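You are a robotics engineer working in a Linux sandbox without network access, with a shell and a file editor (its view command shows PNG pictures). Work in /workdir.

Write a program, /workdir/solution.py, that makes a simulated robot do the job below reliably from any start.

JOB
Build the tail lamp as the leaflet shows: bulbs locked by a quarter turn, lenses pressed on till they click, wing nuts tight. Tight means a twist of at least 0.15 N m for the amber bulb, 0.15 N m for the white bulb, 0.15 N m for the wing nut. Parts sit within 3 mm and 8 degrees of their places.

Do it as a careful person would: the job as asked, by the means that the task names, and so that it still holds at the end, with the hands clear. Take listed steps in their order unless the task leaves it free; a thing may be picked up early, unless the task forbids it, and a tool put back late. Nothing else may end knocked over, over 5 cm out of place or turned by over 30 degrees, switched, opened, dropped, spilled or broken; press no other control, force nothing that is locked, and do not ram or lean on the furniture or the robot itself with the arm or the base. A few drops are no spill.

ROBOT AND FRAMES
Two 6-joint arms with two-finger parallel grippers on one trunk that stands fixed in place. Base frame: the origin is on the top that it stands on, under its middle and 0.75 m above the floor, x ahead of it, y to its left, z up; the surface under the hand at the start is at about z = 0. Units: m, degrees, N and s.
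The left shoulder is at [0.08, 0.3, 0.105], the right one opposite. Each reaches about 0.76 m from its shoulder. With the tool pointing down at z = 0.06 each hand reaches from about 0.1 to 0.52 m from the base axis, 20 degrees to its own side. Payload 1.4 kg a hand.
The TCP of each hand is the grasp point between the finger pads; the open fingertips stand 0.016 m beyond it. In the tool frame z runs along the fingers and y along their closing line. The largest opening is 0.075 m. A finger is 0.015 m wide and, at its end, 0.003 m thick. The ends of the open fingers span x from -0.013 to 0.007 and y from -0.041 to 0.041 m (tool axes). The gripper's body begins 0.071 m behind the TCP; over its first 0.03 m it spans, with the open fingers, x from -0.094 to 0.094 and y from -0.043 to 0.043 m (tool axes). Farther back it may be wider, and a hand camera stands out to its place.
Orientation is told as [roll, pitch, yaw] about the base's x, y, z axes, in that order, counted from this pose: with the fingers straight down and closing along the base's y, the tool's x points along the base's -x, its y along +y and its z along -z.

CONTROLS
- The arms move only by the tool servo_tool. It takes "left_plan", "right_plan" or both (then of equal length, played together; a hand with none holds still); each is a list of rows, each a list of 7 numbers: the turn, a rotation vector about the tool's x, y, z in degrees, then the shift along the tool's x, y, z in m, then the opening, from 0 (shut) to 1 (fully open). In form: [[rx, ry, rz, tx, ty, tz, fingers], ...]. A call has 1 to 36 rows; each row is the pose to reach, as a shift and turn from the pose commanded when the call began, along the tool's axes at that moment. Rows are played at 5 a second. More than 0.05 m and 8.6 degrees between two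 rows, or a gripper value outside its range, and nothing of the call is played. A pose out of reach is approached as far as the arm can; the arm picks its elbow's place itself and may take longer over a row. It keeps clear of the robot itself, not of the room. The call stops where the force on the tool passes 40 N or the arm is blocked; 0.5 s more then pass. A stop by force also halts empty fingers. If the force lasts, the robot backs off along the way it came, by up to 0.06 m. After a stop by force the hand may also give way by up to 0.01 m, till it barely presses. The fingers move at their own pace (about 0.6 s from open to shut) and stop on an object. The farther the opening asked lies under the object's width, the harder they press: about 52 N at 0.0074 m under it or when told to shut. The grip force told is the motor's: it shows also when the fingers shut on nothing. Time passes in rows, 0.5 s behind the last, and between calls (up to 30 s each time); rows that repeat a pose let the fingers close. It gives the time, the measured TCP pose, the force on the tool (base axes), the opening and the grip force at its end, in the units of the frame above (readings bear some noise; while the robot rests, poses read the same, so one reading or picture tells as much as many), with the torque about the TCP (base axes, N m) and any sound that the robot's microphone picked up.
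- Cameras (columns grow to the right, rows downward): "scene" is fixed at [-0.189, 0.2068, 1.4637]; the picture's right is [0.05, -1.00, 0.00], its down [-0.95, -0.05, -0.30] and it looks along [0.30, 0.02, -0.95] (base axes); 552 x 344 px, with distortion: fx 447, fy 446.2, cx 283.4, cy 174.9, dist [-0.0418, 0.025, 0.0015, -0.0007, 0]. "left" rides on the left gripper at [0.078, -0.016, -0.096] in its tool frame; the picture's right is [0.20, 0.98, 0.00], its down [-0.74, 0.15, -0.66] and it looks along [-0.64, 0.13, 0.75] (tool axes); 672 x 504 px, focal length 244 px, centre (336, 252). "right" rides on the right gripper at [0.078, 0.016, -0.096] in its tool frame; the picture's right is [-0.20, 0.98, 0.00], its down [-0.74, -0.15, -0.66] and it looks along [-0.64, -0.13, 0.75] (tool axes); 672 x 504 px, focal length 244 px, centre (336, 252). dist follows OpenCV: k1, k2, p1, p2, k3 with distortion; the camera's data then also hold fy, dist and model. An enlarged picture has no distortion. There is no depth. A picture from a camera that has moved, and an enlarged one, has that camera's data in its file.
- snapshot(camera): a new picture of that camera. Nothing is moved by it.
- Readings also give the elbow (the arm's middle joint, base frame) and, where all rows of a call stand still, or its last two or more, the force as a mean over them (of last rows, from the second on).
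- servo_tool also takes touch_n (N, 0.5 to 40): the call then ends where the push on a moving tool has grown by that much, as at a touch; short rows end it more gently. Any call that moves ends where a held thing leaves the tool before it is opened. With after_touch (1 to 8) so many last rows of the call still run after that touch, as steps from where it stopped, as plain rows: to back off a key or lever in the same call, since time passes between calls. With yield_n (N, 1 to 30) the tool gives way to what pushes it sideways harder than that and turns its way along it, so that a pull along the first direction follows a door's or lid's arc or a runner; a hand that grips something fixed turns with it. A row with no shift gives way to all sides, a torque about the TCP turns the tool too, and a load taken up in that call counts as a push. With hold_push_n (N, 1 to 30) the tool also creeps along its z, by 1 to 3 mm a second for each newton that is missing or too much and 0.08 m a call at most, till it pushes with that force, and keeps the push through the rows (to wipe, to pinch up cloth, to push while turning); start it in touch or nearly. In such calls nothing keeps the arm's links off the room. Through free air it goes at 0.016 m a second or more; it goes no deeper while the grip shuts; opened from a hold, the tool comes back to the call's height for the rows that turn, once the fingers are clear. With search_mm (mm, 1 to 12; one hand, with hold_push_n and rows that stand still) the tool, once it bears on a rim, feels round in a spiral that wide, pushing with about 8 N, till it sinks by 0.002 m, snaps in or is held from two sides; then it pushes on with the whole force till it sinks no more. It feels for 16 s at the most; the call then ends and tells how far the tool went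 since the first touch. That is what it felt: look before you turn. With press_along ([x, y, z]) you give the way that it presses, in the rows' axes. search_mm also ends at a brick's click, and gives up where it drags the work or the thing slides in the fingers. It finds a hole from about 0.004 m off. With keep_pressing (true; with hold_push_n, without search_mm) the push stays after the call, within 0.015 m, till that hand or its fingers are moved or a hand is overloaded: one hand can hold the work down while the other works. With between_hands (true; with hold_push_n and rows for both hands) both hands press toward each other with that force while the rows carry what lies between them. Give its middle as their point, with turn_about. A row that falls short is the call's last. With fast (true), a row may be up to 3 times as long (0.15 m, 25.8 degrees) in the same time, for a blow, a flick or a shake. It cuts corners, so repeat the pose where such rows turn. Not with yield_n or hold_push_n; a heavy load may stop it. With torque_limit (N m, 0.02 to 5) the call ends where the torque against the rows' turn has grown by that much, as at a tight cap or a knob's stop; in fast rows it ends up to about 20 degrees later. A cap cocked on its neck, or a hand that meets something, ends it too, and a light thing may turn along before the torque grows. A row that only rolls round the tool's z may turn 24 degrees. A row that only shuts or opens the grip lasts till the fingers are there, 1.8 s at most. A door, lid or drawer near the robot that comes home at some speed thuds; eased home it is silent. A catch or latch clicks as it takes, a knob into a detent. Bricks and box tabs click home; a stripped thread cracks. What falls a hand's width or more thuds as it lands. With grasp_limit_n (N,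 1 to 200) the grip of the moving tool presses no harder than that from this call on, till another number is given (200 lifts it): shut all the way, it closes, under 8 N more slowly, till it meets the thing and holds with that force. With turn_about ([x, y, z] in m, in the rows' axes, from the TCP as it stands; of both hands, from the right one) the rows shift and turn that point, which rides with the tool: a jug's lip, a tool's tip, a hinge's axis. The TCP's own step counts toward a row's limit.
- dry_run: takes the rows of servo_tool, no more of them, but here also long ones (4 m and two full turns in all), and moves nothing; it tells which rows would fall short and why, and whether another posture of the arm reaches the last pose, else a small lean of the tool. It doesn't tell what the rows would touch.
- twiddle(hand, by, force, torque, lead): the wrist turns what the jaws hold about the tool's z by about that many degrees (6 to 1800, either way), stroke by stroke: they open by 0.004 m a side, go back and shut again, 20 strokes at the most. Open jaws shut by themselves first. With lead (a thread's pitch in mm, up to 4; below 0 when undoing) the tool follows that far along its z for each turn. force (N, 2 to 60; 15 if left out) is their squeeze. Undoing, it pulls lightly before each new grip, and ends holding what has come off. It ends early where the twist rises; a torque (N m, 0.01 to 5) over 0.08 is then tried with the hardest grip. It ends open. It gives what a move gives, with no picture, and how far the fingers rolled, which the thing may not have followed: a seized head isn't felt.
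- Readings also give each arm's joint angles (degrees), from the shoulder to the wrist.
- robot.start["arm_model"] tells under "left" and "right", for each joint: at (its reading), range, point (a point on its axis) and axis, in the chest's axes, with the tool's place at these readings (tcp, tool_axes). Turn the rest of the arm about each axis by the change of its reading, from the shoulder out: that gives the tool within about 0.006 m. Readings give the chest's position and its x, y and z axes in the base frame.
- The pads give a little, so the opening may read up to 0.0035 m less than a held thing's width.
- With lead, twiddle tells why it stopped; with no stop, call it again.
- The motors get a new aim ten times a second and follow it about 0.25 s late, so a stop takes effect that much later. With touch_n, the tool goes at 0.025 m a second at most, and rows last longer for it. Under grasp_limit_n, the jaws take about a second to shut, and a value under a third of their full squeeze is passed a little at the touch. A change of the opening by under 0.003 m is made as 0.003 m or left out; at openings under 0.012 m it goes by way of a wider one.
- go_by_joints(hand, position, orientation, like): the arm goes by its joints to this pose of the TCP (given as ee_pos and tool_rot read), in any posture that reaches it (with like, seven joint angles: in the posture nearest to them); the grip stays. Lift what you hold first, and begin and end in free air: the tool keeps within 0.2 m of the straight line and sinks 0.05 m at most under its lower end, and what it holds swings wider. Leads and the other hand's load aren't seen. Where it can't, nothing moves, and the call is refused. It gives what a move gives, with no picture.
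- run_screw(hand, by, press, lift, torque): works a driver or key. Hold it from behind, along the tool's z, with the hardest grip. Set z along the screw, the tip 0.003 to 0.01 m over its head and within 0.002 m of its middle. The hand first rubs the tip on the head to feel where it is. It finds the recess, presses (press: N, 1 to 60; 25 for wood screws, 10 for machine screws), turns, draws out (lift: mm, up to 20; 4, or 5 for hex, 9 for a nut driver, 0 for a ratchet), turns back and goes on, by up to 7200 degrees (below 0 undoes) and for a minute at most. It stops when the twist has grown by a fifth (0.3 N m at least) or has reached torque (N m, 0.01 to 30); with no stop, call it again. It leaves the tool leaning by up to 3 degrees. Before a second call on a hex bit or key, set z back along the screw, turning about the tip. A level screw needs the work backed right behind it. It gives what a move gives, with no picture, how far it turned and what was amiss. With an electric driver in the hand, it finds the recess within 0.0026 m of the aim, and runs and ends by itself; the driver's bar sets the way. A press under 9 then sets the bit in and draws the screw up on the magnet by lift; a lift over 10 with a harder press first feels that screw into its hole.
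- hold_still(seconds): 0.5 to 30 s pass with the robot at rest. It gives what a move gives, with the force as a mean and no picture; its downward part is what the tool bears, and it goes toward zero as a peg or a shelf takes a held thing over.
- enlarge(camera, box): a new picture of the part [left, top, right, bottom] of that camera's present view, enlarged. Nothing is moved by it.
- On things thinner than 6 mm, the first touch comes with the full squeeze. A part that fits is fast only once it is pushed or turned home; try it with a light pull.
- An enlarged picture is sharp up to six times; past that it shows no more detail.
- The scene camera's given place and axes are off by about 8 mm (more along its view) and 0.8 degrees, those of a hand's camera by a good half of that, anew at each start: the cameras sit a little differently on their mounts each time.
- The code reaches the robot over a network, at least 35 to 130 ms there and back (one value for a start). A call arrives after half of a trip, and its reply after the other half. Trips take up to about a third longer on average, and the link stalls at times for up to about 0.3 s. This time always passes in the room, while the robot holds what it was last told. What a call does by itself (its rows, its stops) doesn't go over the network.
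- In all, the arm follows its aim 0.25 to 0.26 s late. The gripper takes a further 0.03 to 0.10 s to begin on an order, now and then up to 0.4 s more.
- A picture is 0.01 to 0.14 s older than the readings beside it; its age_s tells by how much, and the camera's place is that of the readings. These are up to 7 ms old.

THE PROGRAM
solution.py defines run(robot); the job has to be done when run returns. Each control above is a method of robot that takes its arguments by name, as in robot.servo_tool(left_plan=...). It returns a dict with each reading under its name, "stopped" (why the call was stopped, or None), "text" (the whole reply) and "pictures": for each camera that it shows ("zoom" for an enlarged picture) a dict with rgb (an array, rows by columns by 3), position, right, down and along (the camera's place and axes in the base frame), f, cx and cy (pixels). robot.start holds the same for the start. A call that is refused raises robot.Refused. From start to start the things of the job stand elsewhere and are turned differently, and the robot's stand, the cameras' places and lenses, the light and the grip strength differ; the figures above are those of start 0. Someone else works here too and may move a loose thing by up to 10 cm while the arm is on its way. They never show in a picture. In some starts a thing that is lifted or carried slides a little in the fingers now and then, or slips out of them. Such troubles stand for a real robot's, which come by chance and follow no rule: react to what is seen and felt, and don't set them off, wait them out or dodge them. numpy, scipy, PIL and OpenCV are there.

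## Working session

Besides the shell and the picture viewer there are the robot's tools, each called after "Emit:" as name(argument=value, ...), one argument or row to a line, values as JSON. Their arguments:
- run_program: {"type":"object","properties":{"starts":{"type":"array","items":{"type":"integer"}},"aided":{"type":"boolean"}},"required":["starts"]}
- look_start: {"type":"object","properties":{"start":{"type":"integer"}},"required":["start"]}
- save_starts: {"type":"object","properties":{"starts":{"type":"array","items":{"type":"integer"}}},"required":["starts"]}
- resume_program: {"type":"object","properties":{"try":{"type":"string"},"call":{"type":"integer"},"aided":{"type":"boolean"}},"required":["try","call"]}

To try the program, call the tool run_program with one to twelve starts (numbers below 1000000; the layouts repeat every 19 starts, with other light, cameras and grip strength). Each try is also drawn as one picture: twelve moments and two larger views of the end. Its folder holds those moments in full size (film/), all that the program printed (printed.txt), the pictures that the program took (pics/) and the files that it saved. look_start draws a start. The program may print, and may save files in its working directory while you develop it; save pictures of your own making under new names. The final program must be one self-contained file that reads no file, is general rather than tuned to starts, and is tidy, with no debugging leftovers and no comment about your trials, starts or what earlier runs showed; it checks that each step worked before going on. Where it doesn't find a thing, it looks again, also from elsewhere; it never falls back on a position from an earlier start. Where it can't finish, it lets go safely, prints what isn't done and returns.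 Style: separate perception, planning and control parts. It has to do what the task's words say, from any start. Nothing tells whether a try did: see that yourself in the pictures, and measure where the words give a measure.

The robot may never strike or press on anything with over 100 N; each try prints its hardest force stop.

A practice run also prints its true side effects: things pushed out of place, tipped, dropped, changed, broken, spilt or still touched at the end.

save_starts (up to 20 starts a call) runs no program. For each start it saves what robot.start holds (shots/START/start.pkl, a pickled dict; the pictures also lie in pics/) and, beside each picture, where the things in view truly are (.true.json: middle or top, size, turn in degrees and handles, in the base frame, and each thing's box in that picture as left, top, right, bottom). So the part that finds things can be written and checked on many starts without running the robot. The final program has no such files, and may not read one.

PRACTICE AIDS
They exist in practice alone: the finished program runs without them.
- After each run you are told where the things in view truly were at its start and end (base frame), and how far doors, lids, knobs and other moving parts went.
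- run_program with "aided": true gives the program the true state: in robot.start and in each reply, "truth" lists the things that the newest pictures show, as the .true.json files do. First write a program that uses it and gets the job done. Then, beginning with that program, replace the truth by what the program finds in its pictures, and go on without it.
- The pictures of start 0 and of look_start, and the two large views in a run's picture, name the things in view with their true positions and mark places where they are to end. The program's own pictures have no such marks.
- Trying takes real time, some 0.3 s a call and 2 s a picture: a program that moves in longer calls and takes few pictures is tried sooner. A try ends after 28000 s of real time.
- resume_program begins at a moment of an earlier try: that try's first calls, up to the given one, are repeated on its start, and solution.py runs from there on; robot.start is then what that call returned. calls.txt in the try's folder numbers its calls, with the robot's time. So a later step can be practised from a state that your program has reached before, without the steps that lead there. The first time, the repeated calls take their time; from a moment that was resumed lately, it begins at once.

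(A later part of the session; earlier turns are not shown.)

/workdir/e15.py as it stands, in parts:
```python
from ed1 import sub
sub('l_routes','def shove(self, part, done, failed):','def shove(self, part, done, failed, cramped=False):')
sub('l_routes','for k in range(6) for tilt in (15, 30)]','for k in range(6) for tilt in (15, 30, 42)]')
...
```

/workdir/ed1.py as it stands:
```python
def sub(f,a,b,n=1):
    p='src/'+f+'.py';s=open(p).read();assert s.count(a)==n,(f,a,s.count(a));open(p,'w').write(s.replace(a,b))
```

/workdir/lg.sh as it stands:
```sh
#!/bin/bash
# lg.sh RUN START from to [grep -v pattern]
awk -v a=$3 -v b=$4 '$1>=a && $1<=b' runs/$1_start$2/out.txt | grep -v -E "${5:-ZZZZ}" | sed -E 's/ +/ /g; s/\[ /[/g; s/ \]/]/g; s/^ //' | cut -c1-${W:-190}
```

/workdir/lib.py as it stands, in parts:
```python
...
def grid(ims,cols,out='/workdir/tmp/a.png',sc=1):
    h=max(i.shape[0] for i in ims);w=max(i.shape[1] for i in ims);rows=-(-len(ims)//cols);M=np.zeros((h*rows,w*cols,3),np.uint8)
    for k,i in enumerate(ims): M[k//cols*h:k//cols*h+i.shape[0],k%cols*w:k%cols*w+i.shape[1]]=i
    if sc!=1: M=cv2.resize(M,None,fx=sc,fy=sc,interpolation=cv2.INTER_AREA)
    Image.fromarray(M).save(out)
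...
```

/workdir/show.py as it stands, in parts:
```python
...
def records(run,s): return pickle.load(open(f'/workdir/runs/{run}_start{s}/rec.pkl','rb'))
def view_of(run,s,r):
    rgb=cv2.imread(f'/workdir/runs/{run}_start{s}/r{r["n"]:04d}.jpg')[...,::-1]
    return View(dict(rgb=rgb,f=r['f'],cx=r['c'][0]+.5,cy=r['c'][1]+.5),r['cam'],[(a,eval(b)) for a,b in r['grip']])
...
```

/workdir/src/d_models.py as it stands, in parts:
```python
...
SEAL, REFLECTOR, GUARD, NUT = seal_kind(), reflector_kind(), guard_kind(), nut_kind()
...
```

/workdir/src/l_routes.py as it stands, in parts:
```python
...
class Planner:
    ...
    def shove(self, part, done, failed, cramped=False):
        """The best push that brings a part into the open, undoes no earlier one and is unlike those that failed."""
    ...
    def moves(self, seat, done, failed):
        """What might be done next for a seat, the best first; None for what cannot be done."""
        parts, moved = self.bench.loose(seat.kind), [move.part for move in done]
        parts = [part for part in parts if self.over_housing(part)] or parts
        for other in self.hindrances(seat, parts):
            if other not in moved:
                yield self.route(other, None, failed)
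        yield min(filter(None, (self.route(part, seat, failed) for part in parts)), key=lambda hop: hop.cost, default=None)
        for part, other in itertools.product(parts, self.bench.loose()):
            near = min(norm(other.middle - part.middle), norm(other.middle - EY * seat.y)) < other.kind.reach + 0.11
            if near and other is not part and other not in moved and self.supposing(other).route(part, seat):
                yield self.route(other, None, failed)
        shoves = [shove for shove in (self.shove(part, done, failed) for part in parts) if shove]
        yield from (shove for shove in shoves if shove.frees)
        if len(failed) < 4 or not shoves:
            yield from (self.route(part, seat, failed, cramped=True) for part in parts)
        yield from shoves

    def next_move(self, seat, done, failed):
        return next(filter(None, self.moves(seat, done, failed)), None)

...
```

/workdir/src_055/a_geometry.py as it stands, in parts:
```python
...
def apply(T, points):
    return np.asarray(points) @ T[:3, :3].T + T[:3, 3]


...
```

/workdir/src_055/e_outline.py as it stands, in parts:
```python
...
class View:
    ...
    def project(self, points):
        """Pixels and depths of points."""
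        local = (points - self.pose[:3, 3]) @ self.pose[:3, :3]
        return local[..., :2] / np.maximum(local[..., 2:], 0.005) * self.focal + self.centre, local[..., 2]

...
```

```bash
cd /workdir && cat > e16.py <<'E'
from ed1 import sub
sub('l_routes','''        yield from shoves

''','''        yield from shoves
        yield from (self.shove(part, done, failed, cramped=True) for part in parts)

''')
E
python3 e16.py; W=200 ./lg.sh 055 101 735 960 'fit hous|push|settle|ST sink|ST close|ST come' | cut -c1-200 | head -150
```

```text
741 1123.8 fit wing_nut 79 0.76 [0.11 0.02 -1.17 0.09 0.18 0.05]
741 1123.8 fit wing_nut 72 0.81 [-8.99 0.08 -1.91 0.19 -0.8 -1.87]
745 1126.6 fit wing_nut 73 0.82 [0.14 -0.01 -1.17 0.09 0.17 0.05]
745 1126.6 fit wing_nut 64 0.8 [-5.5 0.06 -1.61 0.13 -0.59 -1.02]
745 1126.6 line_up right wing nut y0.126 [0. 0. 90. -4. 126. 45.] -> None
745 1126.6 ST line_up r tcp [-3.9 121.1 68.7] w 12.0 slack [0.3 -0.2 -0. 0.1 0.1 0.1] F [0.8 1.7 0.3] T [0.03 0.01 -0.02] load [-0.2 -1.1 90. -3.6 126. 48.8] raw 51.2 rawtcp 71.1
746 1129.1 sink right 0.009 . -> 0.004012
749 1133.1 gauge right wing nut y0.126 [0. 0. 90. 0. 126. 45.] -> .
752 1135.1 fit wing_nut 90 0.82 [-0.36 0.08 -0.87 0.06 0.3 -0.06]
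752 1135.1 fit wing_nut 87 0.84 [0.26 0.03 -1.03 0.14 0.96 -0.69]
760 1142.6 fit wing_nut 81 0.9 [-0.16 0.02 -0.98 0.03 0.26 -0.07]
760 1142.6 fit wing_nut 90 0.7 [-12.5 0.06 -2.35 0.07 -0.04 -0.83]
772 1154.8 fit wing_nut 81 0.86 [-0.2 0.02 -1.06 0.04 0.27 -0.07]
772 1154.8 fit wing_nut 59 0.64 [-0.85 0.01 -2.45 0.01 -0.33 -3.38]
775 1158.7 line_up right wing nut y0.126 [0. 0. 90. 0. 126. 45.] -> None
775 1158.7 ST line_up r tcp [-0. 121.2 68.] w 12.0 slack [0.1 -0.2 -0.2 0. -0.2 -0.1] F [-0.4 -0.8 -0.5] T [0.03 0.01 0.03] load [-0.9 -0.2 89.9 0.3 125.8 48.1] raw 52.5 rawtcp 72.3
776 1160.9 sink right 0.007 . -> 0.005048
778 1163.3 goes_in right wing nut y0.126 . -> False
778 1163.3 ST goes_in r tcp [-0.4 120.8 62.5] w 12.0 slack [0.1 2.6 1.1 0.2 -0. -0.] F [-1.3 -0.7 8.1] T [0.05 -0.03 0.] load [-0.6 0.7 89.9 -0.4 125.4 42.7] raw 46.6 rawtcp 66.4
783 1167.9 fit wing_nut 55 0.91 [0.15 -0.09 -1.51 -0.06 0.03 -0.05]
783 1167.9 fit wing_nut 48 0.75 [-2.39 0.04 -2.81 -0.04 -0.08 -3.47]
788 1171.8 fit wing_nut 65 0.91 [0.12 -0.04 -1.22 -0. 0.07 -0.06]
788 1171.8 fit wing_nut 58 0.78 [-9.04 0.08 -2.08 0.12 -0.48 -2.21]
792 1174.5 fit wing_nut 67 0.88 [0.16 -0.04 -1.21 -0. 0.09 -0.05]
792 1174.5 fit wing_nut 57 0.81 [0.86 0.02 -2.11 -0.03 -0.11 -2.16]
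793 1176.1 line_up right wing nut y0.126 [0. 0. 90. 0. 126. 45.] -> None
793 1176.1 ST line_up r tcp [0.1 121.1 67.6] w 12.0 slack [-0.3 -0.2 -0.1 -0.2 0.1 0.1] F [-1.2 -0.7 -0.6] T [0.03 0.01 -0.02] load [0.1 -1.4 90. 0.4 125.9 47.8] raw 52.8 rawtcp 72.5
794 1178.5 sink right 0.007 . -> 0.004404
796 1180.9 goes_in right wing nut y0.126 . -> False
796 1180.9 ST goes_in r tcp [-0.5 121.5 61.8] w 12.0 slack [0. 2.6 1.1 0.2 -0.1 -0.] F [-1.4 -1.2 7.9] T [0.04 0.02 0.03] load [0.4 -0.4 90.1 -0.5 126.2 42.] raw 46.5 rawtcp 66.3
801 1185.1 fit wing_nut 67 0.87 [0.29 -0.05 -1.27 -0.01 0.06 -0.04]
801 1185.1 fit wing_nut 56 0.68 [1.38 -0. -2.14 -0.05 -0.12 -2.19]
806 1188.9 fit wing_nut 81 0.78 [-0.35 0.02 -1.23 0.01 0.28 -0.03]
806 1188.9 fit wing_nut 62 0.66 [-1.16 0.05 -2.53 -0.01 -0.29 -3.45]
817 1200.0 fit wing_nut 81 0.79 [-0.31 0. -1.2 0.01 0.28 -0.03]
817 1200.0 fit wing_nut 73 0.7 [-8.74 0.1 -1.92 0.12 -0.63 -2.1]
817 1200.0 line_up right wing nut y0.126 [0. 0. 90. 0. 127.4 45.] -> None
817 1200.0 ST line_up r tcp [0.4 123. 67.3] w 12.0 slack [0.2 -0.2 0.2 0.3 -0.2 0.1] F [-0.2 -1.4 -1.2] T [0.04 -0.03 -0.01] load [-0.5 -0.5 89.9 0.7 127.8 47.5] raw 52.4 rawtcp 72.2
818 1202.5 sink right 0.007 . -> 0.005006
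820 1204.8 goes_in right wing nut y0.126 . -> False
820 1204.8 ST goes_in r tcp [0.2 122.5 61.9] w 12.0 slack [0. 2.6 1.1 0.2 -0.1 0.] F [-0.1 -2.1 7.8] T [0.03 0.01 0.01] load [-0.3 0.4 89.8 0.2 127.2 42.1] raw 46.6 rawtcp 66.4
825 1209.6 fit wing_nut 71 0.82 [-0.1 -0.04 -1.45 -0.02 0.21 0.01]
825 1209.6 fit wing_nut 62 0.82 [-8.78 0.06 -1.99 0.16 -0.38 -2.36]
828 1211.0 fit wing_nut 70 0.89 [0.23 0. -1.09 0.02 0.12 0.01]
828 1211.0 fit wing_nut 57 0.7 [1.35 0.01 -2.19 -0.04 -0.15 -2.28]
828 1211.0 line_up right wing nut y0.126 [0. 0. 90. -0. 124.6 45.] -> None
828 1211.0 ST line_up r tcp [-0. 119.7 68.7] w 12.0 slack [-0.4 -0.2 0.2 -0.1 -0. -0.3] F [2.3 3.8 1.3] T [-0.01 0.05 0.02] load [-0.1 -0.9 90. 0.3 124.5 49.] raw 53.6 rawtcp 73.3
829 1213.6 sink right 0.007 . -> 0.00617
831 1216.0 goes_in right wing nut y0.126 . -> False
831 1216.0 ST goes_in r tcp [-0.6 119.5 62.2] w 12.0 slack [0.1 2.6 1.1 0.1 -0.1 0.] F [-0.5 -2. 7.2] T [0.07 -0.02 -0.02] load [0.3 0.2 90. -0.7 124.1 42.4] raw 46.6 rawtcp 66.4
836 1220.5 fit wing_nut 81 0.79 [-0.38 0.01 -1.23 0.03 0.28 0.03]
836 1220.5 fit wing_nut 63 0.65 [-1.61 -0.01 -2.33 0.02 -0.48 -2.94]
840 1223.3 fit wing_nut 85 0.79 [-0.46 0.01 -1.23 0.03 0.28 0.04]
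840 1223.3 fit wing_nut 84 0.79 [-1.14 -0.02 -1.42 0.02 0.35 -0.01]
840 1223.3 line_up right wing nut y0.126 [0. 0. 90. 1.2 126.7 45.] -> None
840 1223.3 ST line_up r tcp [1.3 122.2 68.7] w 12.0 slack [0.3 0.3 0.3 0.1 0. 0.3] F [0.1 0.7 0.4] T [0.01 0. 0.05] load [-0.6 0.1 90. 1.5 127. 49.] raw 53.5 rawtcp 73.2
841 1225.6 sink right 0.007 . -> 0.006145
843 1228.0 goes_in right wing nut y0.126 . -> False
843 1228.0 ST goes_in r tcp [0.9 121.8 62.1] w 12.0 slack [0.1 2.6 1.1 0.1 0. 0.] F [-0.3 -1.1 7.4] T [0.02 -0.01 -0.02] load [-0.2 1.2 90. 0.8 126.4 42.4] raw 46.7 rawtcp 66.4
848 1232.8 fit wing_nut 73 0.79 [-0.32 0.02 -1.34 0.02 0.27 0.02]
848 1232.8 fit wing_nut 57 0.7 [-2.89 0.06 -2.61 0.03 -0.27 -3.11]
852 1235.5 fit wing_nut 64 0.88 [0.51 -0.05 -1.55 -0.03 0.06 -0.01]
852 1235.5 fit wing_nut 48 0.75 [-1.39 0.03 -2.66 -0.01 -0.19 -3.38]
855 1237.1 fit wing_nut 62 0.89 [0.62 -0.05 -1.49 -0.02 0.02 -0.01]
855 1237.1 fit wing_nut 50 0.72 [-1.65 0.02 -2.72 0.01 -0.15 -3.51]
855 1237.1 line_up right wing nut y0.126 [0. 0. 90. -1.2 125.3 45.] -> None
855 1237.1 ST line_up r tcp [-1. 120.7 67.3] w 12.0 slack [-0.3 -0.3 0.2 -0.1 0. -0.3] F [0. -1.5 -1.] T [-0.01 0.02 -0.01] load [0.6 -1.3 89.9 -0.8 125.5 47.6] raw 53.1 rawtcp 72.8
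856 1239.8 sink right 0.007 . -> 0.006036
858 1242.2 goes_in right wing nut y0.126 . -> False
858 1242.2 ST goes_in r tcp [-1.7 121.1 61.2] w 12.0 slack [0.1 2.6 1.1 0.1 -0.1 0.] F [-1.9 -2.9 6.] T [0.1 -0.01 0.01] load [0.9 -0.3 90.1 -1.8 125.8 41.4] raw 46.5 rawtcp 66.3
863 1246.8 fit wing_nut 78 0.83 [-0.29 -0.04 -1.41 0.02 0.27 0.06]
863 1246.8 fit wing_nut 57 0.68 [-0.53 -0.02 -2.65 -0.01 -0.26 -3.44]
867 1249.5 fit wing_nut 80 0.82 [-0.3 -0.04 -1.41 0.03 0.26 0.06]
867 1249.5 fit wing_nut 81 0.83 [0.22 -0.04 -1.37 0.09 0.66 -0.28]
870 1251.0 fit wing_nut 81 0.83 [-0.31 -0.04 -1.43 0.03 0.26 0.06]
870 1251.0 fit wing_nut 60 0.63 [-0.17 0. -2.66 -0.03 -0.29 -3.33]
870 1251.0 line_up right wing nut y0.126 [0. 0. 90. -1.2 126.7 45.] -> None
870 1251.0 ST line_up r tcp [-0.8 122.5 67.3] w 12.0 slack [0.3 -0.2 0.2 0.3 -0.1 0.] F [-0.5 1.1 0.9] T [-0.01 -0.01 0.] load [-0.5 0.2 90. -0.7 127.2 47.5] raw 52.2 rawtcp 71.9
871 1253.7 sink right 0.007 . -> 0.004693
873 1256.0 goes_in right wing nut y0.126 . -> False
873 1256.0 ST goes_in r tcp [-1. 121.9 62.3] w 12.0 slack [0. 2.6 1.2 0. -0.1 -0.] F [-1.7 -2.2 7.4] T [0.08 -0.07 0.02] load [-0.3 1.1 90. -1.2 126.4 42.6] raw 46.8 rawtcp 66.5
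878 1260.6 fit wing_nut 73 0.84 [-0.23 0.07 -1.05 0.09 0.25 0.07]
878 1260.6 fit wing_nut 58 0.71 [1.12 0.01 -2.09 -0.02 -0.29 -1.94]
881 1262.2 fit wing_nut 69 0.78 [-0.25 0.06 -1.08 0.08 0.23 0.08]
881 1262.2 fit wing_nut 59 0.76 [-7.84 0.1 -2.08 0.13 -0.51 -2.14]
881 1262.2 line_up right wing nut y0.126 [0. 0. 90. 1.2 125.3 45.] -> None
881 1262.2 ST line_up r tcp [1.7 120.6 68.1] w 12.0 slack [-0.4 0.1 0.2 -0.1 0. -0.1] F [0.4 1.1 1.6] T [-0.04 0.04 -0.03] load [0.1 -0.8 90.1 2. 125.6 48.5] raw 52.9 rawtcp 72.5
882 1264.6 sink right 0.007 . -> 0.005765
884 1267.0 goes_in right wing nut y0.126 . -> False
884 1267.0 ST goes_in r tcp [0.9 120.1 62.] w 12.0 slack [0.1 2.6 1.1 0.2 -0.1 0.] F [-0.9 -1.9 8.5] T [0.07 -0.05 0.] load [0.5 0.3 90.1 0.9 125. 42.3] raw 46.5 rawtcp 66.1
886 1269.8 !! perform the wing nut would not go in
886 1269.8 >> recover wing nut y0.126
891 1276.5 back_off right -> None
891 1276.5 ST back_off r tcp [1.5 120.2 116.3] w 12.0 slack [0. 1.2 -1.1 1. 0. 0.] F [-3.2 -6.6 -3.1] T [0.06 -0.05 0.01] load [0.5 0.2 90. 1.5 125.1 96.6] raw 101.1 rawtcp 120.7
893 1279.9 fit wing_nut 90 0.64 [-0.12 0.3 -1.16 0.25 0.04 0.12]
893 1279.9 fit wing_nut 91 0.62 [-5.25 9.23 -1.88 -0.05 -0.16 -0.63]
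895 1283.6 sink right 0.005 . -> 0.000835
898 1288.0 put_down right [0. 0. 30. -113.3 124.5 0.] -> None
898 1288.0 ST put_down r tcp [-117.9 122.6 56.3] w 26.0 slack [0. -1.1 -1.4 1.1 -0.1 0.1] F [0.4 0.3 -2.7] T [0.05 0. 0.01]
898 1288.0 next_move -> HOP wing nut[-114 125 9] left g3 final=True cost 1.1 to [-0. -0. -105. 0. 126. 43.] q [-75. 2. 129. 24. -14. 27.]
898 1288.0 >> examine wing nut[-114 125 9] left HOP wing nut[-114 125 9] left g3 final=True cost 1.1 to [-0. -0. -105. 0. 126. 43.] q [-75. 2. 129. 24. -14. 27.]
904 1305.5 fit wing_nut 27 0.74 [0. 0. -1.37 -0.38 -0.75 0.]
904 1305.5 review . . -> ()
905 1305.5 fit wing_nut 123 0.74 [0.02 -0.03 1.24 -1.28 -0.33 -0.07]
905 1305.5 next_move -> HOP wing nut[-115 124 9] left g3 final=True cost 1.1 to [-0. -0. -105. 0. 126. 43.] q [-75. 3. 129. 24. -14. 26.]
905 1305.5 >> perform HOP wing nut[-115 124 9] left g3 final=True cost 1.1 to [-0. -0. -105. 0. 126. 43.] q [-75. 3. 129. 24. -14. 26.] wing nut y0.126
908 1311.3 fit wing_nut 103 0.75 [0.01 0.09 -0.23 -0.43 0.2 -0.08]
911 1315.7 sink left 0.003621 . -> 0.002113
911 1315.7 come_down left wing nut[-116 124 9] [162.4 43.3 -40.5 -109.7 127.5 18.6] 0.026 -> None
912 1317.7 close_on left wing nut[-116 124 9] . 25 -> None
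916 1322.7 fit wing_nut 82 0.74 [0.81 -0.18 0.1 -0.02 -0.43 0.5]
916 1322.7 fit wing_nut 78 0.74 [1.5 -0.36 -0.14 0.05 -0.09 0.64]
920 1326.5 fit wing_nut 76 0.67 [0.21 -0.09 -5.15 0.47 -0.15 0.55]
920 1326.5 fit wing_nut 81 0.67 [-0.81 0.1 -0.98 -0.24 -0.89 0.13]
926 1331.7 fit wing_nut 75 0.6 [0.27 -0.1 -4.68 0.55 -0.11 0.5]
926 1331.7 fit wing_nut 74 0.57 [1.38 -0.44 -4.34 0.55 0.77 0.98]
926 1331.7 line_up left wing nut y0.126 [-0. -0. -105. 3.9 125. 45.] -> None
926 1331.7 ST line_up l tcp [5. 132.2 65.2] w 12.0 slack [0.1 0.2 0.2 -0.1 0.2 0.1] F [-0.3 -1.2 0.1] T [0.01 0.02 0.01] load [-1.7 -0.9 -105. 3.4 124.3 48.3] raw 47.1 rawtcp 64.2
927 1334.1 sink left 0.009 . -> 0.003308
930 1337.7 gauge left wing nut y0.126 [-0. -0. -105. 0. 126. 45.] -> .
933 1339.5 fit wing_nut 74 0.64 [0.17 -0.13 -4.72 0. -0.08 0.05]
933 1339.5 fit wing_nut 73 0.63 [0.39 -0.16 -4.66 -0.06 -0.27 0.02]
938 1343.5 fit wing_nut 74 0.65 [0.23 -0.12 -4.76 -0.05 -0.1 0.05]
938 1343.5 fit wing_nut 73 0.63 [0.4 -0.17 -4.65 -0.07 -0.26 -0.]
941 1345.1 fit wing_nut 74 0.64 [0.16 -0.14 -4.61 0.02 -0.09 0.05]
941 1345.1 fit wing_nut 75 0.65 [0.29 -0.16 -4.64 0.01 -0.11 0.03]
941 1345.1 line_up left wing nut y0.126 [-0. -0. -105. 0. 126. 45.] -> None
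941 1345.1 ST line_up l tcp [1.5 133.5 64.9] w 12.0 slack [-0.4 -0. 0.2 0.2 -0. -0.2] F [1. -0.8 -0.5] T [0.02 -0.05 -0.01] load [-0.8 -0. -105.3 -0.2 125.4 47.7] raw 46.6 rawtcp 63.9
942 1347.6 sink left 0.007 . -> 0.006642
943 1348.7 goes_in left wing nut y0.126 . -> True
943 1348.7 ST goes_in l tcp [2.1 132. 58.4] w 12.0 slack [-0.1 1.3 0.7 0.8 -0. -0.1] F [-2.5 2.8 4.9] T [-0.01 -0.07 0.01] load [0.5 0.4 -105.2 0.7 124.2 41.1] raw 39.6 rawtcp 57.1
946 1353.1 >> fasten wing nut[0 126 50] wing nut y0.126
953 1369.5 fit wing_nut 118 0.41 [0. 0. 4.5 0.22 0.33 0.03]
953 1369.5 fit wing_nut 105 0.46 [0. 0. 15.98 0.07 0.25 -0.01]
953 1369.5 fit wing_nut 107 0.42 [0. 0. 5.3 0.08 0.27 -0.05]
953 1369.5 fit wing_nut 105 0.44 [0. 0. -13.69 0.09 0.25 -0.]
953 1369.5 fit wing_nut 104 0.52 [0. 0. 13.27 0.06 0.23 -0.01]
953 1369.5 fit wing_nut 95 0.75 [0. 0. 14.14 0.12 0.32 -0.06]
953 1369.5 fit wing_nut 96 0.73 [0. 0. -0.46 0.08 0.29 -0.01]
953 1369.5 fit wing_nut 96 0.69 [0. 0. -15.09 0.08 0.3 -0.02]
953 1369.5 fit wing_nut 107 0.38 [0. 0. 12.69 0.02 0.29 0.05]
953 1369.5 fit wing_nut 109 0.36 [0. 0. 16.94 0.04 0.24 0.06]
953 1369.5 fit wing_nut 107 0.39 [0. 0. -16.18 -0.01 0.37 -0.01]
953 1369.5 fit wing_nut 118 0.38 [0. 0. 18.33 0.14 0.29 -0.01]
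953 1369.5 measure_heading right wing nut[0 126 50] -> -0.01508
956 1374.8 close_on right wing nut[0 126 50] . 30 -> None
```

```bash
cd /workdir && W=200 ./lg.sh 055 101 722 750 'settle|zzz' | cut -c1-200; python3 show.py 055 101 3 0.75 745 791-792 828 109:755-757
```

```text
723 1102.4 fit wing_nut 108 0.74 [-0.04 0. 0.04 1.08 0.33 0.15]
725 1105.6 come_down right wing nut[-128 -24 9] [-16.6 164.2 2.2 -132.6 -25.2 19.2] 0.026 -> None
725 1105.6 ST come_down r tcp [-132.2 -24.6 20.1] w 26.0 slack [0.4 0.3 0.3 -0.3 -0.4 -0.3] F [-0.2 0. 0.7] T [0.04 0.04 -0.03]
726 1107.5 close_on right wing nut[-128 -24 9] . 25 -> None
726 1107.5 ST close_on r tcp [-132.3 -25. 20.1] w 12.0 slack [0.5 0.3 0.2 -0.3 -0.4 -0.3] F [0.5 0. 0.7] T [0. 0.03 -0.06]
729 1113.8 fit housing 64 0.8 [0.02 0.06 -0.02 -0.12 -0.07 0.11]
730 1113.8 fit wing_nut 89 0.81 [-0.1 0.01 -1.12 0.13 0.3 0.05]
730 1113.8 fit wing_nut 87 0.86 [0.13 -0.01 -1.1 0.23 0.89 -0.41]
733 1117.5 fit housing 64 0.95 [0.06 0.09 0.08 0.37 0.2 -0.12]
734 1117.5 fit wing_nut 37 0.73 [-0.16 0.01 -2.25 -0.1 -0.75 -1.06]
734 1117.5 fit wing_nut 30 0.77 [-1.77 0.02 -2.94 -0.05 -0.29 -3.39]
740 1123.8 fit housing 62 0.94 [0.02 0.06 -0.02 0. 0.18 -0.06]
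741 1123.8 fit wing_nut 79 0.76 [0.11 0.02 -1.17 0.09 0.18 0.05]
741 1123.8 fit wing_nut 72 0.81 [-8.99 0.08 -1.91 0.19 -0.8 -1.87]
744 1126.6 fit housing 63 0.95 [-0.02 -0.02 0.02 0.05 -0.11 0.1]
745 1126.6 fit wing_nut 73 0.82 [0.14 -0.01 -1.17 0.09 0.17 0.05]
745 1126.6 fit wing_nut 64 0.8 [-5.5 0.06 -1.61 0.13 -0.59 -1.02]
745 1126.6 line_up right wing nut y0.126 [0. 0. 90. -4. 126. 45.] -> None
745 1126.6 ST line_up r tcp [-3.9 121.1 68.7] w 12.0 slack [0.3 -0.2 -0. 0.1 0.1 0.1] F [0.8 1.7 0.3] T [0.03 0.01 -0.02] load [-0.2 -1.1 90. -3.6 126. 48.8] raw 51.2 rawtcp 71.1
746 1129.1 sink right 0.009 . -> 0.004012
746 1129.1 ST sink r tcp [-4.3 121.2 64.8] w 12.0 slack [0.2 1.5 -0. 0.1 0.2 0.1] F [-0.7 -2.5 1.7] T [0.07 0. 0.02] load [-0. -0.4 90.1 -4.1 126.1 44.7] raw 46.9 rawtcp 66.8
747 1130.3 push right 3 . 0.4 -> None
747 1130.3 ST push r tcp [-4.3 120.8 64.7] w 12.0 slack [0.1 1.5 0.5 0.1 -0.1 0.] F [-0.3 -2.1 3.9] T [0.05 -0.02 0.02] load [0. -0.4 90. -4.1 125.7 44.7] raw 46.8 rawtcp 66.7
749 1133.1 gauge right wing nut y0.126 [0. 0. 90. 0. 126. 45.] -> .
6
```

View /workdir/tmp/a.png

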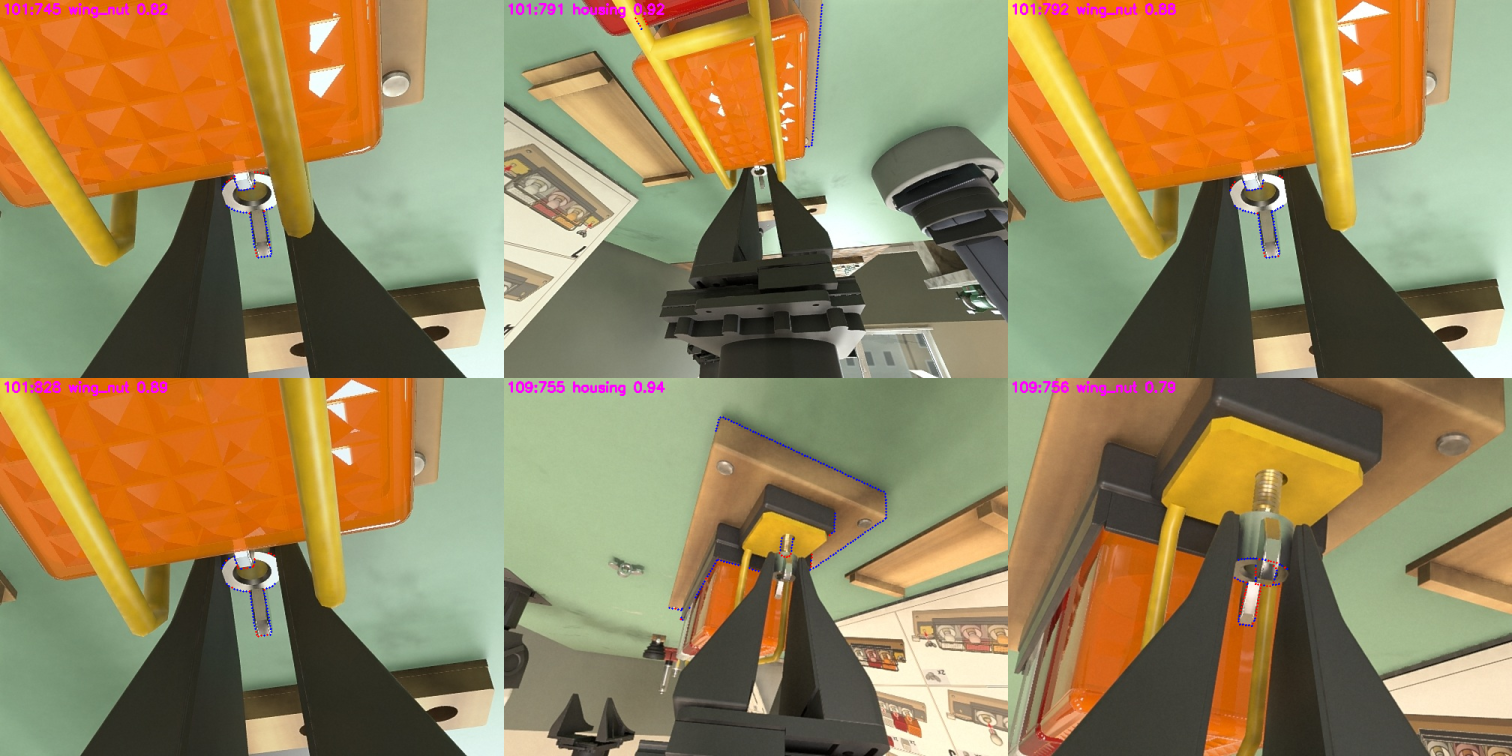

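```bash
cd /workdir && W=200 ./lg.sh 055 109 700 872 'fit hous|settle|ST close|ST come|push|goes_in right|goes_in left|line_up (left|right)| sink (left|right)' | cut -c1-200 | head -90
```

```text
700 1014.9 fit wing_nut 120 0.7 [0.3 -0.14 0.06 0.29 -0.1 -0.14]
700 1014.9 fit wing_nut 117 0.74 [0.96 -0.52 -0.09 0.42 -0.11 -1.3]
702 1019.1 ST sink l tcp [-125.4 98.7 23.7] w 31.0 slack [0.3 1.8 0.7 -1.1 0.4 0.6] F [-1.3 0.6 5.6] T [-0.09 0.05 0.07] load [7.7 27.1 146.8 -123.4 101.5 3.9] raw 6.7 rawtcp 26.6
706 1024.9 put_down left [7.7 28.7 147.6 -123.5 101.5 2.5] -> None
706 1024.9 ST put_down l tcp [-125.5 97.8 58.] w 42.9 slack [-0.2 -1.3 -1.6 1.7 0. 0.] F [1. -0.7 -2.7] T [-0.09 -0.02 0.06]
706 1024.9 next_move -> HOP wing nut[-124 100 9] right g1 final=True cost 1.1 to [0. 0. 90. 0. 126. 43.] q [70. 33. 85. 65. -14. 100.]
706 1024.9 >> examine wing nut[-124 100 9] right HOP wing nut[-124 100 9] right g1 final=True cost 1.1 to [0. 0. 90. 0. 126. 43.] q [70. 33. 85. 65. -14. 100.]
712 1042.2 fit wing_nut 27 0.67 [0. 0. -10.22 -2.38 -0.76 0.]
712 1042.2 review . . -> ()
713 1042.2 fit wing_nut 123 0.88 [0.01 0.08 0.34 1.38 0.23 -0.21]
713 1042.2 next_move -> HOP wing nut[-125 99 9] left g3 final=True cost 1.1 to [0. 0. -75. 0. 126. 43.] q [-61. -12. 143. 24. 9. -19.]
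713 1042.2 >> examine wing nut[-125 99 9] left HOP wing nut[-125 99 9] left g3 final=True cost 1.1 to [0. 0. -75. 0. 126. 43.] q [-61. -12. 143. 24. 9. -19.]
719 1057.5 fit wing_nut 27 0.67 [0. 0. -0.49 -3.76 1.67 0.]
719 1057.5 review . . -> ()
720 1057.5 fit wing_nut 121 0.72 [-0.06 -0.02 0.71 3.21 -3.3 0.09]
720 1057.5 next_move -> HOP wing nut[-126 98 9] left g3 final=True cost 1.1 to [0. 0. -75. 0. 126. 43.] q [-61. -12. 143. 24. 9. -20.]
720 1057.5 >> perform HOP wing nut[-126 98 9] left g3 final=True cost 1.1 to [0. 0. -75. 0. 126. 43.] q [-61. -12. 143. 24. 9. -20.] wing nut y0.126
723 1063.0 fit wing_nut 103 0.7 [0.07 -0.05 -0.03 0.96 0.14 0.02]
726 1067.9 ST sink l tcp [-130.9 103.4 17.] w 26.1 slack [-0.3 0.9 0.3 -0. -0.1 0.1] F [-0.2 2.3 2.1] T [-0.01 0.07 0.03]
726 1067.9 come_down left wing nut[-125 98 9] [52. 144.1 -13. -131.1 102. 18.6] 0.026 -> None
727 1069.9 close_on left wing nut[-125 98 9] . 25 -> None
731 1075.3 fit wing_nut 79 0.68 [0.09 0.08 -0.16 0.38 -0.21 0.58]
731 1075.3 fit wing_nut 78 0.62 [1.91 0.32 7.45 0.03 -2.16 4.8]
735 1078.9 fit wing_nut 79 0.82 [0.17 0.14 0.4 0.46 -0.1 0.59]
735 1078.9 fit wing_nut 79 0.75 [0.49 0.22 0.48 0.35 0.18 0.73]
745 1089.0 fit wing_nut 79 0.81 [0.16 0.11 0.3 0.5 -0.08 0.6]
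745 1089.0 fit wing_nut 79 0.81 [0.3 0.14 0.33 0.37 0.23 0.74]
745 1089.0 ST line_up l tcp [1.9 135. 64.7] w 11.9 slack [0.2 0.1 0.2 0.2 -0.1 0.2] F [-0.3 0.1 1.5] T [0.03 -0.02 0.01] load [0. -0.4 -75.1 4.6 126.9 48.4] raw 51.1 rawtcp 67.4
746 1091.5 ST sink l tcp [1.3 135. 61.5] w 11.9 slack [0.3 1.6 0.2 0.2 -0.1 0.3] F [-2.4 1.3 4.9] T [0.02 -0.04 0.01] load [-0.1 0.3 -75.1 3.9 127. 45.1] raw 47.5 rawtcp 63.8
749 1095.0 gauge left wing nut y0.126 [0. 0. -75. 0. 126. 45.] -> .
752 1097.0 fit wing_nut 78 0.83 [0.1 0.03 0.21 0.09 -0.13 0.]
752 1097.0 fit wing_nut 79 0.78 [0.06 0.03 0.21 0.26 -0.56 -0.19]
756 1099.8 fit wing_nut 78 0.79 [-0.01 -0. 0.08 0.09 -0.12 0.01]
756 1099.8 fit wing_nut 79 0.82 [-0.14 -0.02 0.03 0.27 -0.55 -0.18]
756 1099.8 ST line_up l tcp [-2.7 134.3 63.7] w 11.9 slack [-0.3 -0.1 0.3 -0.2 0.2 0.1] F [1.5 0.3 0.6] T [0.02 0.08 0.02] load [-0. -0.5 -75.1 0.2 125.7 47.2] raw 50.3 rawtcp 66.7
757 1102.1 ST sink l tcp [-3.2 134.3 61.2] w 11.9 slack [-0.3 1.3 0.3 -0.2 0.3 0.1] F [-1.5 1.7 4.3] T [0.01 0.11 -0.03] load [-0.2 0. -75.1 -0.4 125.7 44.7] raw 47.3 rawtcp 63.8
759 1104.5 ST goes_in l tcp [-2.8 134.4 61.1] w 11.9 slack [-0. 1.8 1.3 1.3 0.6 -0.] F [-1. 0.9 6.7] T [0.07 0.06 0.05] load [-0.1 -0. -75.1 0.1 125.9 44.5] raw 46.9 rawtcp 63.4
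764 1109.1 fit wing_nut 79 0.81 [-0.04 -0.01 0.01 0.1 -0.1 0.04]
764 1109.1 fit wing_nut 79 0.82 [-0.19 -0.04 -0.04 0.23 -0.41 -0.1]
771 1115.4 fit wing_nut 79 0.86 [-0.02 0.02 0.21 0.12 -0.1 0.04]
771 1115.4 fit wing_nut 79 0.84 [-0.15 -0.01 0.16 0.26 -0.42 -0.1]
777 1120.5 fit wing_nut 79 0.84 [-0.1 -0.02 -0.03 0.13 -0.06 0.04]
777 1120.5 fit wing_nut 78 0.77 [0.01 -0.02 1.02 0.16 -0.62 -0.18]
777 1120.5 ST line_up l tcp [-2.9 134.3 64.2] w 11.9 slack [-0.3 -0.2 0.1 0.1 0.1 -0.1] F [1.6 -0.2 -0.8] T [-0.02 -0.05 -0.03] load [0. -0.8 -74.9 0.2 125.8 47.8] raw 51.2 rawtcp 67.6
778 1122.8 ST sink l tcp [-3.3 134.6 60.8] w 11.9 slack [-0.3 1.2 0.1 0.1 0. -0.1] F [-3.1 1.8 2.] T [0.03 -0.01 0.03] load [-0.1 -0.1 -74.9 -0.3 126.1 44.2] raw 47.2 rawtcp 63.7
780 1125.2 ST goes_in l tcp [-3.2 134.5 60.7] w 11.9 slack [-0. 1.8 1.3 1.2 0.6 -0.] F [-0.4 0.8 6.7] T [0.02 0.06 0.02] load [-0.1 -0.1 -74.9 -0.2 126.1 44.2] raw 46.9 rawtcp 63.3
785 1129.8 fit wing_nut 79 0.84 [-0.07 0.02 0.1 0.13 -0.08 0.03]
785 1129.8 fit wing_nut 79 0.85 [-0.22 -0.02 0.04 0.26 -0.36 -0.09]
789 1132.7 fit wing_nut 79 0.85 [-0.01 0.02 0.22 0.12 -0.09 0.03]
789 1132.7 fit wing_nut 79 0.84 [-0.16 -0.01 0.15 0.26 -0.39 -0.11]
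789 1132.7 ST line_up l tcp [-2.6 135.9 65.] w 11.9 slack [0.2 0. 0.2 0.1 -0.2 0.3] F [-0.3 -0.5 1.3] T [-0.04 -0.01 -0.02] load [0.1 -0.5 -75.2 0.4 127.3 48.5] raw 51.4 rawtcp 67.8
790 1135.0 ST sink l tcp [-3.2 136.2 61.2] w 11.9 slack [0.2 1.1 0.2 0.1 -0.1 0.3] F [-1.3 0.4 3.8] T [0.07 0.06 0.05] load [-0. 0.3 -75.2 -0.4 127.7 44.6] raw 47.1 rawtcp 63.6
792 1137.4 ST goes_in l tcp [-3.2 135.8 61.2] w 11.9 slack [0.1 1.8 1.3 1.2 0.6 -0.] F [0.1 0.7 6.8] T [0. 0.05 0.] load [-0. 0.3 -75.3 -0.4 127.3 44.7] raw 46.9 rawtcp 63.4
797 1141.8 fit wing_nut 79 0.82 [-0.06 0. 0.17 0.15 -0.06 0.03]
797 1141.8 fit wing_nut 79 0.81 [-0.16 -0.02 0.18 0.26 -0.31 -0.08]
804 1148.1 fit wing_nut 79 0.82 [0. 0.03 0.23 0.14 -0.06 0.03]
804 1148.1 fit wing_nut 79 0.8 [-0.09 0.01 0.22 0.23 -0.27 -0.06]
804 1148.1 ST line_up l tcp [-2.4 133. 65.3] w 11.9 slack [-0.3 0.2 0.2 0.2 0.1 -0.2] F [0.3 -0.2 0.3] T [0.03 -0.04 0.03] load [-0.2 -0.3 -75.4 0.5 124.5 48.8] raw 52.0 rawtcp 68.4
805 1150.2 ST sink l tcp [-3.3 133. 60.6] w 11.9 slack [-0.2 1. 0.2 0.3 0.1 -0.1] F [0. 1. 0.9] T [-0.04 0. -0.06] load [-0.3 0.6 -75.4 -0.6 124.6 44.1] raw 47.0 rawtcp 63.5
807 1152.6 ST goes_in l tcp [-2.5 134. 60.3] w 11.9 slack [-0. 1.8 1.3 1.2 0.6 0.] F [0.3 -0.9 4.9] T [0.08 0.05 0.06] load [-0.3 0.6 -75.2 0.2 125.6 43.8] raw 46.4 rawtcp 62.9
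812 1157.2 fit wing_nut 79 0.65 [0.07 0.05 -0.74 0.08 -0.12 0.]
812 1157.2 fit wing_nut 80 0.57 [-1.4 -0.25 -4.34 0.17 0.64 0.2]
819 1163.5 fit wing_nut 79 0.84 [-0.05 0.01 0.15 0.15 -0.04 0.01]
819 1163.5 fit wing_nut 79 0.81 [-0.19 -0.02 0.1 0.25 -0.29 -0.11]
828 1172.2 fit wing_nut 79 0.8 [-0.04 0.03 0.22 0.18 -0.03 0.02]
828 1172.2 fit wing_nut 79 0.76 [-0.07 0.02 0.28 0.26 -0.26 -0.08]
829 1173.7 ST line_up l tcp [-1.2 135.3 64.4] w 11.9 slack [-0.2 -0.1 0.2 0.2 -0.1 -0.2] F [-0.7 0.4 -0.1] T [0. -0.07 0.03] load [-0.3 -1.1 -75. 2. 126.6 48.] raw 51.2 rawtcp 67.5
830 1175.8 ST sink l tcp [-1.7 135.4 61.] w 11.9 slack [-0.1 1.2 0.2 0.2 -0.1 -0.2] F [-2.1 1.5 1.5] T [0.04 -0.04 0.03] load [-0.4 -0.4 -75. 1.2 126.8 44.5] raw 47.3 rawtcp 63.7
832 1178.1 ST goes_in l tcp [-1.9 134.9 60.8] w 11.9 slack [0. 1.8 1.3 1.2 0.6 0.] F [0.3 -0.2 7.9] T [0.04 0.09 0.05] load [-0.5 -0.4 -75.1 1. 126.3 44.4] raw 46.9 rawtcp 63.3
837 1182.4 fit wing_nut 79 0.86 [-0.14 -0.02 -0.22 0.13 -0.06 0.02]
837 1182.4 fit wing_nut 79 0.84 [-0.28 -0.05 -0.25 0.26 -0.38 -0.12]
842 1186.4 fit wing_nut 78 0.82 [-0.06 0.02 0.25 0.14 -0.02 0.01]
842 1186.4 fit wing_nut 79 0.85 [-0.23 -0.03 0.16 0.23 -0.22 -0.07]
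842 1186.4 ST line_up l tcp [-3.8 133.7 64.4] w 11.9 slack [-0.2 -0.2 0.3 0.2 0.1 0.2] F [1.4 1.2 0.6] T [-0.04 -0.01 -0.04] load [0.1 -0.8 -74.8 -0.7 125.2 48.] raw 51.3 rawtcp 67.7
843 1188.7 ST sink l tcp [-4. 134. 61.] w 11.9 slack [-0.3 1.2 0.2 0.3 0.2 0.2] F [-0.6 0.3 2.2] T [0.05 0.06 -0.01] load [-0.1 -0.2 -74.8 -1. 125.6 44.4] raw 47.3 rawtcp 63.8
845 1191.1 ST goes_in l tcp [-4.5 133.6 60.6] w 11.9 slack [0.1 1.9 1.3 1.3 0.6 0.] F [-0.1 -0.5 6.2] T [0.06 0.06 0.04] load [-0.1 -0.1 -74.9 -1.6 125.2 44.1] raw 46.7 rawtcp 63.2
850 1195.4 fit wing_nut 79 0.84 [-0.19 -0.03 -0.1 0.11 -0.06 0.03]
850 1195.4 fit wing_nut 79 0.82 [-0.37 -0.08 -0.14 0.23 -0.35 -0.1]
853 1196.9 fit wing_nut 78 0.83 [-0.2 -0.02 0.22 0.16 -0.03 0.03]
853 1196.9 fit wing_nut 78 0.81 [-0.6 -0.11 0.12 0.28 -0.35 -0.12]
853 1196.9 ST line_up l tcp [-3.9 134.8 64.7] w 11.9 slack [0.3 -0.3 0.2 -0.3 -0. 0.3] F [1.1 -0.1 0.5] T [0. 0.02 -0.02] load [0.2 -0.3 -75.1 -0.9 126.4 48.2] raw 51.3 rawtcp 67.7
854 1199.4 ST sink l tcp [-4.3 135.1 61.2] w 11.9 slack [0.2 1.1 0.3 -0.3 0.1 0.2] F [-2. 0.2 3.] T [0.08 0.02 0.03] load [0.1 0.5 -75.1 -1.4 126.8 44.5] raw 47.2 rawtcp 63.7
856 1201.7 ST goes_in l tcp [-4.1 135.1 61.] w 11.9 slack [-0. 1.9 1.2 1.2 0.6 -0.] F [-1.2 -1.1 6.3] T [0.01 0.04 0.04] load [0. 0.4 -75.1 -1.3 126.8 44.4] raw 46.7 rawtcp 63.3
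861 1205.9 fit wing_nut 79 0.85 [-0.23 -0.05 0.17 0.15 -0.02 0.06]
861 1205.9 fit wing_nut 79 0.78 [-0.48 -0.11 0.05 0.23 -0.27 -0.04]
864 1207.5 fit wing_nut 79 0.8 [-0.15 -0.02 0.29 0.13 -0.04 0.06]
864 1207.5 fit wing_nut 79 0.76 [-0.42 -0.1 0.33 0.25 -0.19 -0.02]
864 1207.5 ST line_up l tcp [-1.5 133.6 63.6] w 11.9 slack [-0. -0.3 0.2 -0.2 -0.1 -0.] F [2.6 -1.6 0.4] T [0.03 0.04 0.01] load [0.3 -0.7 -75.1 1.5 125.1 47.2] raw 50.6 rawtcp 67.0
865 1209.8 ST sink l tcp [-1.8 133.8 60.6] w 11.9 slack [-0. 1.2 0.2 -0.2 -0.1 -0.1] F [-1.1 -0.3 2.8] T [0.11 0.02 0.04] load [0.2 -0.1 -75.1 1.2 125.4 44.1] raw 47.0 rawtcp 63.5
867 1212.2 ST goes_in l tcp [-2.3 133.3 60.2] w 11.9 slack [0.1 1.8 1.3 1.3 0.6 0.] F [0. -0.9 4.5] T [0.09 0.06 0.04] load [0.1 -0.1 -75.2 0.6 124.9 43.7] raw 46.4 rawtcp 62.8
```

```bash
cd /workdir && cat > t92.py <<'E'
from show import *
run=sys.argv[1];ims=[]
for a in sys.argv[2:]:
    s,n=a.split(':');R=[r for r in records(run,s) if r['n']==int(n) and r['name']=='wing_nut'];r=R[0];v=view_of(run,s,r)
    c=v.project(r['out'][:3,3])[0];sc=4;x0,y0=int(c[0]-80),int(c[1]-60)
    im=cv2.resize(v.rgb[y0:y0+170,x0:x0+160],None,fx=sc,fy=sc,interpolation=cv2.INTER_CUBIC);ims.append(im.copy())
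    def dots(P,col):
        for p in (v.project(P)[0]-(x0,y0)+.5)*sc-.5: cv2.circle(im,tuple(np.round(p).astype(int).tolist()),1,col,-1)
    A=np.linspace(0,6.28,60);ring=lambda r_,z:np.c_[r_*np.cos(A),r_*np.sin(A),np.full(60,z)]
    dots(apply(r['out'],ring(.0065,0)),(255,0,0));dots(apply(r['out'],ring(.0065,.0102)),(0,0,255))
    for so in NUT.solids[:2]: dots(apply(r['out'],so.points),(255,0,255))
    y=np.sign(r['out'][1,3])*.126
    dots(ring(.002,.045)+(0,y,0),(0,255,0));dots(ring(.003,.035)+(0,y,0),(0,255,0));ims.append(im)
grid(ims,4,sc=.6)
E
python3 t92.py 055 109:756 109:804 109:745 109:789; W=200 ./lg.sh 055 109 868 935 'fit |settle|ST close|ST come|push|goes_in right|goes_in left|line_up (left|right)| sink (left|right)' | cut -c1-200 | head -30
```

```text
869 1214.6 !! perform the wing nut would not go in
869 1214.6 >> recover wing nut y0.126
874 1220.9 back_off left -> None
874 1220.9 ST back_off l tcp [-11. 140.7 109.9] w 11.9 slack [0.3 -1.2 -1.2 0.7 -0.1 0.5] F [-0.4 -0.6 -3.4] T [-0.03 -0.02 0.04] load [0.1 0.2 -75. -8.2 132.4 93.3] raw 97.2 rawtcp 113.7
878 1228.1 ST sink l tcp [-130. 30.1 16.8] w 11.9 slack [-0.3 1.2 0.7 -0.9 1. -0.6] F [-0.3 2.5 6.4] T [-0.05 0.06 -0.08] load [-0. 0.2 -59.9 -125.1 22.8 0.3] raw 6.4 rawtcp 22.8
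881 1232.5 put_down left [0. 0. -60. -123.5 21.8 0.] -> None
881 1232.5 ST put_down l tcp [-128.2 29.7 52.6] w 26.1 slack [0.1 -1.2 -1.3 1. 0.1 -0.1] F [-0.5 1.2 -3.6] T [-0.12 -0.05 0.04]
881 1232.5 next_move -> HOP wing nut[-124 23 9] right g1 final=True cost 0.8 to [0. 0. 90. 0. 126. 43.] q [64. 15. 112. 45. 13. -55.]
881 1232.5 >> examine wing nut[-124 23 9] right HOP wing nut[-124 23 9] right g1 final=True cost 0.8 to [0. 0. 90. 0. 126. 43.] q [64. 15. 112. 45. 13. -55.]
887 1248.9 review . . -> ()
888 1248.9 next_move -> HOP wing nut[-125 25 9] right g1 final=True cost 0.8 to [0. 0. 90. 0. 126. 43.] q [64. 15. 111. 45. 13. -54.]
888 1248.9 >> perform HOP wing nut[-125 25 9] right g1 final=True cost 0.8 to [0. 0. 90. 0. 126. 43.] q [64. 15. 111. 45. 13. -54.] wing nut y0.126
893 1258.0 come_down right wing nut[-127 26 9] [-148. 86.4 19.5 -123.2 21.8 19.2] 0.026 -> None
894 1260.0 close_on right wing nut[-127 26 9] . 25 -> None
934 1304.9 ST line_up r tcp [-3.7 123.2 67.6] w 11.9 slack [0.1 0.1 0.2 0. 0.2 0.1] F [3.9 4.9 2.] T [0.01 -0.05 0.] load [-1.1 -0.9 90.1 -2.9 127. 48.1] raw 55.3 rawtcp 74.6
935 1307.3 ST sink r tcp [-3.9 123.1 63.7] w 11.9 slack [0.1 1.5 0.2 0.1 0.1 0.2] F [-1.7 -2.5 2.2] T [0. 0.01 0.02] load [-1.1 -0.4 90.1 -3.3 126.7 44.2] raw 50.8 rawtcp 70.2
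```

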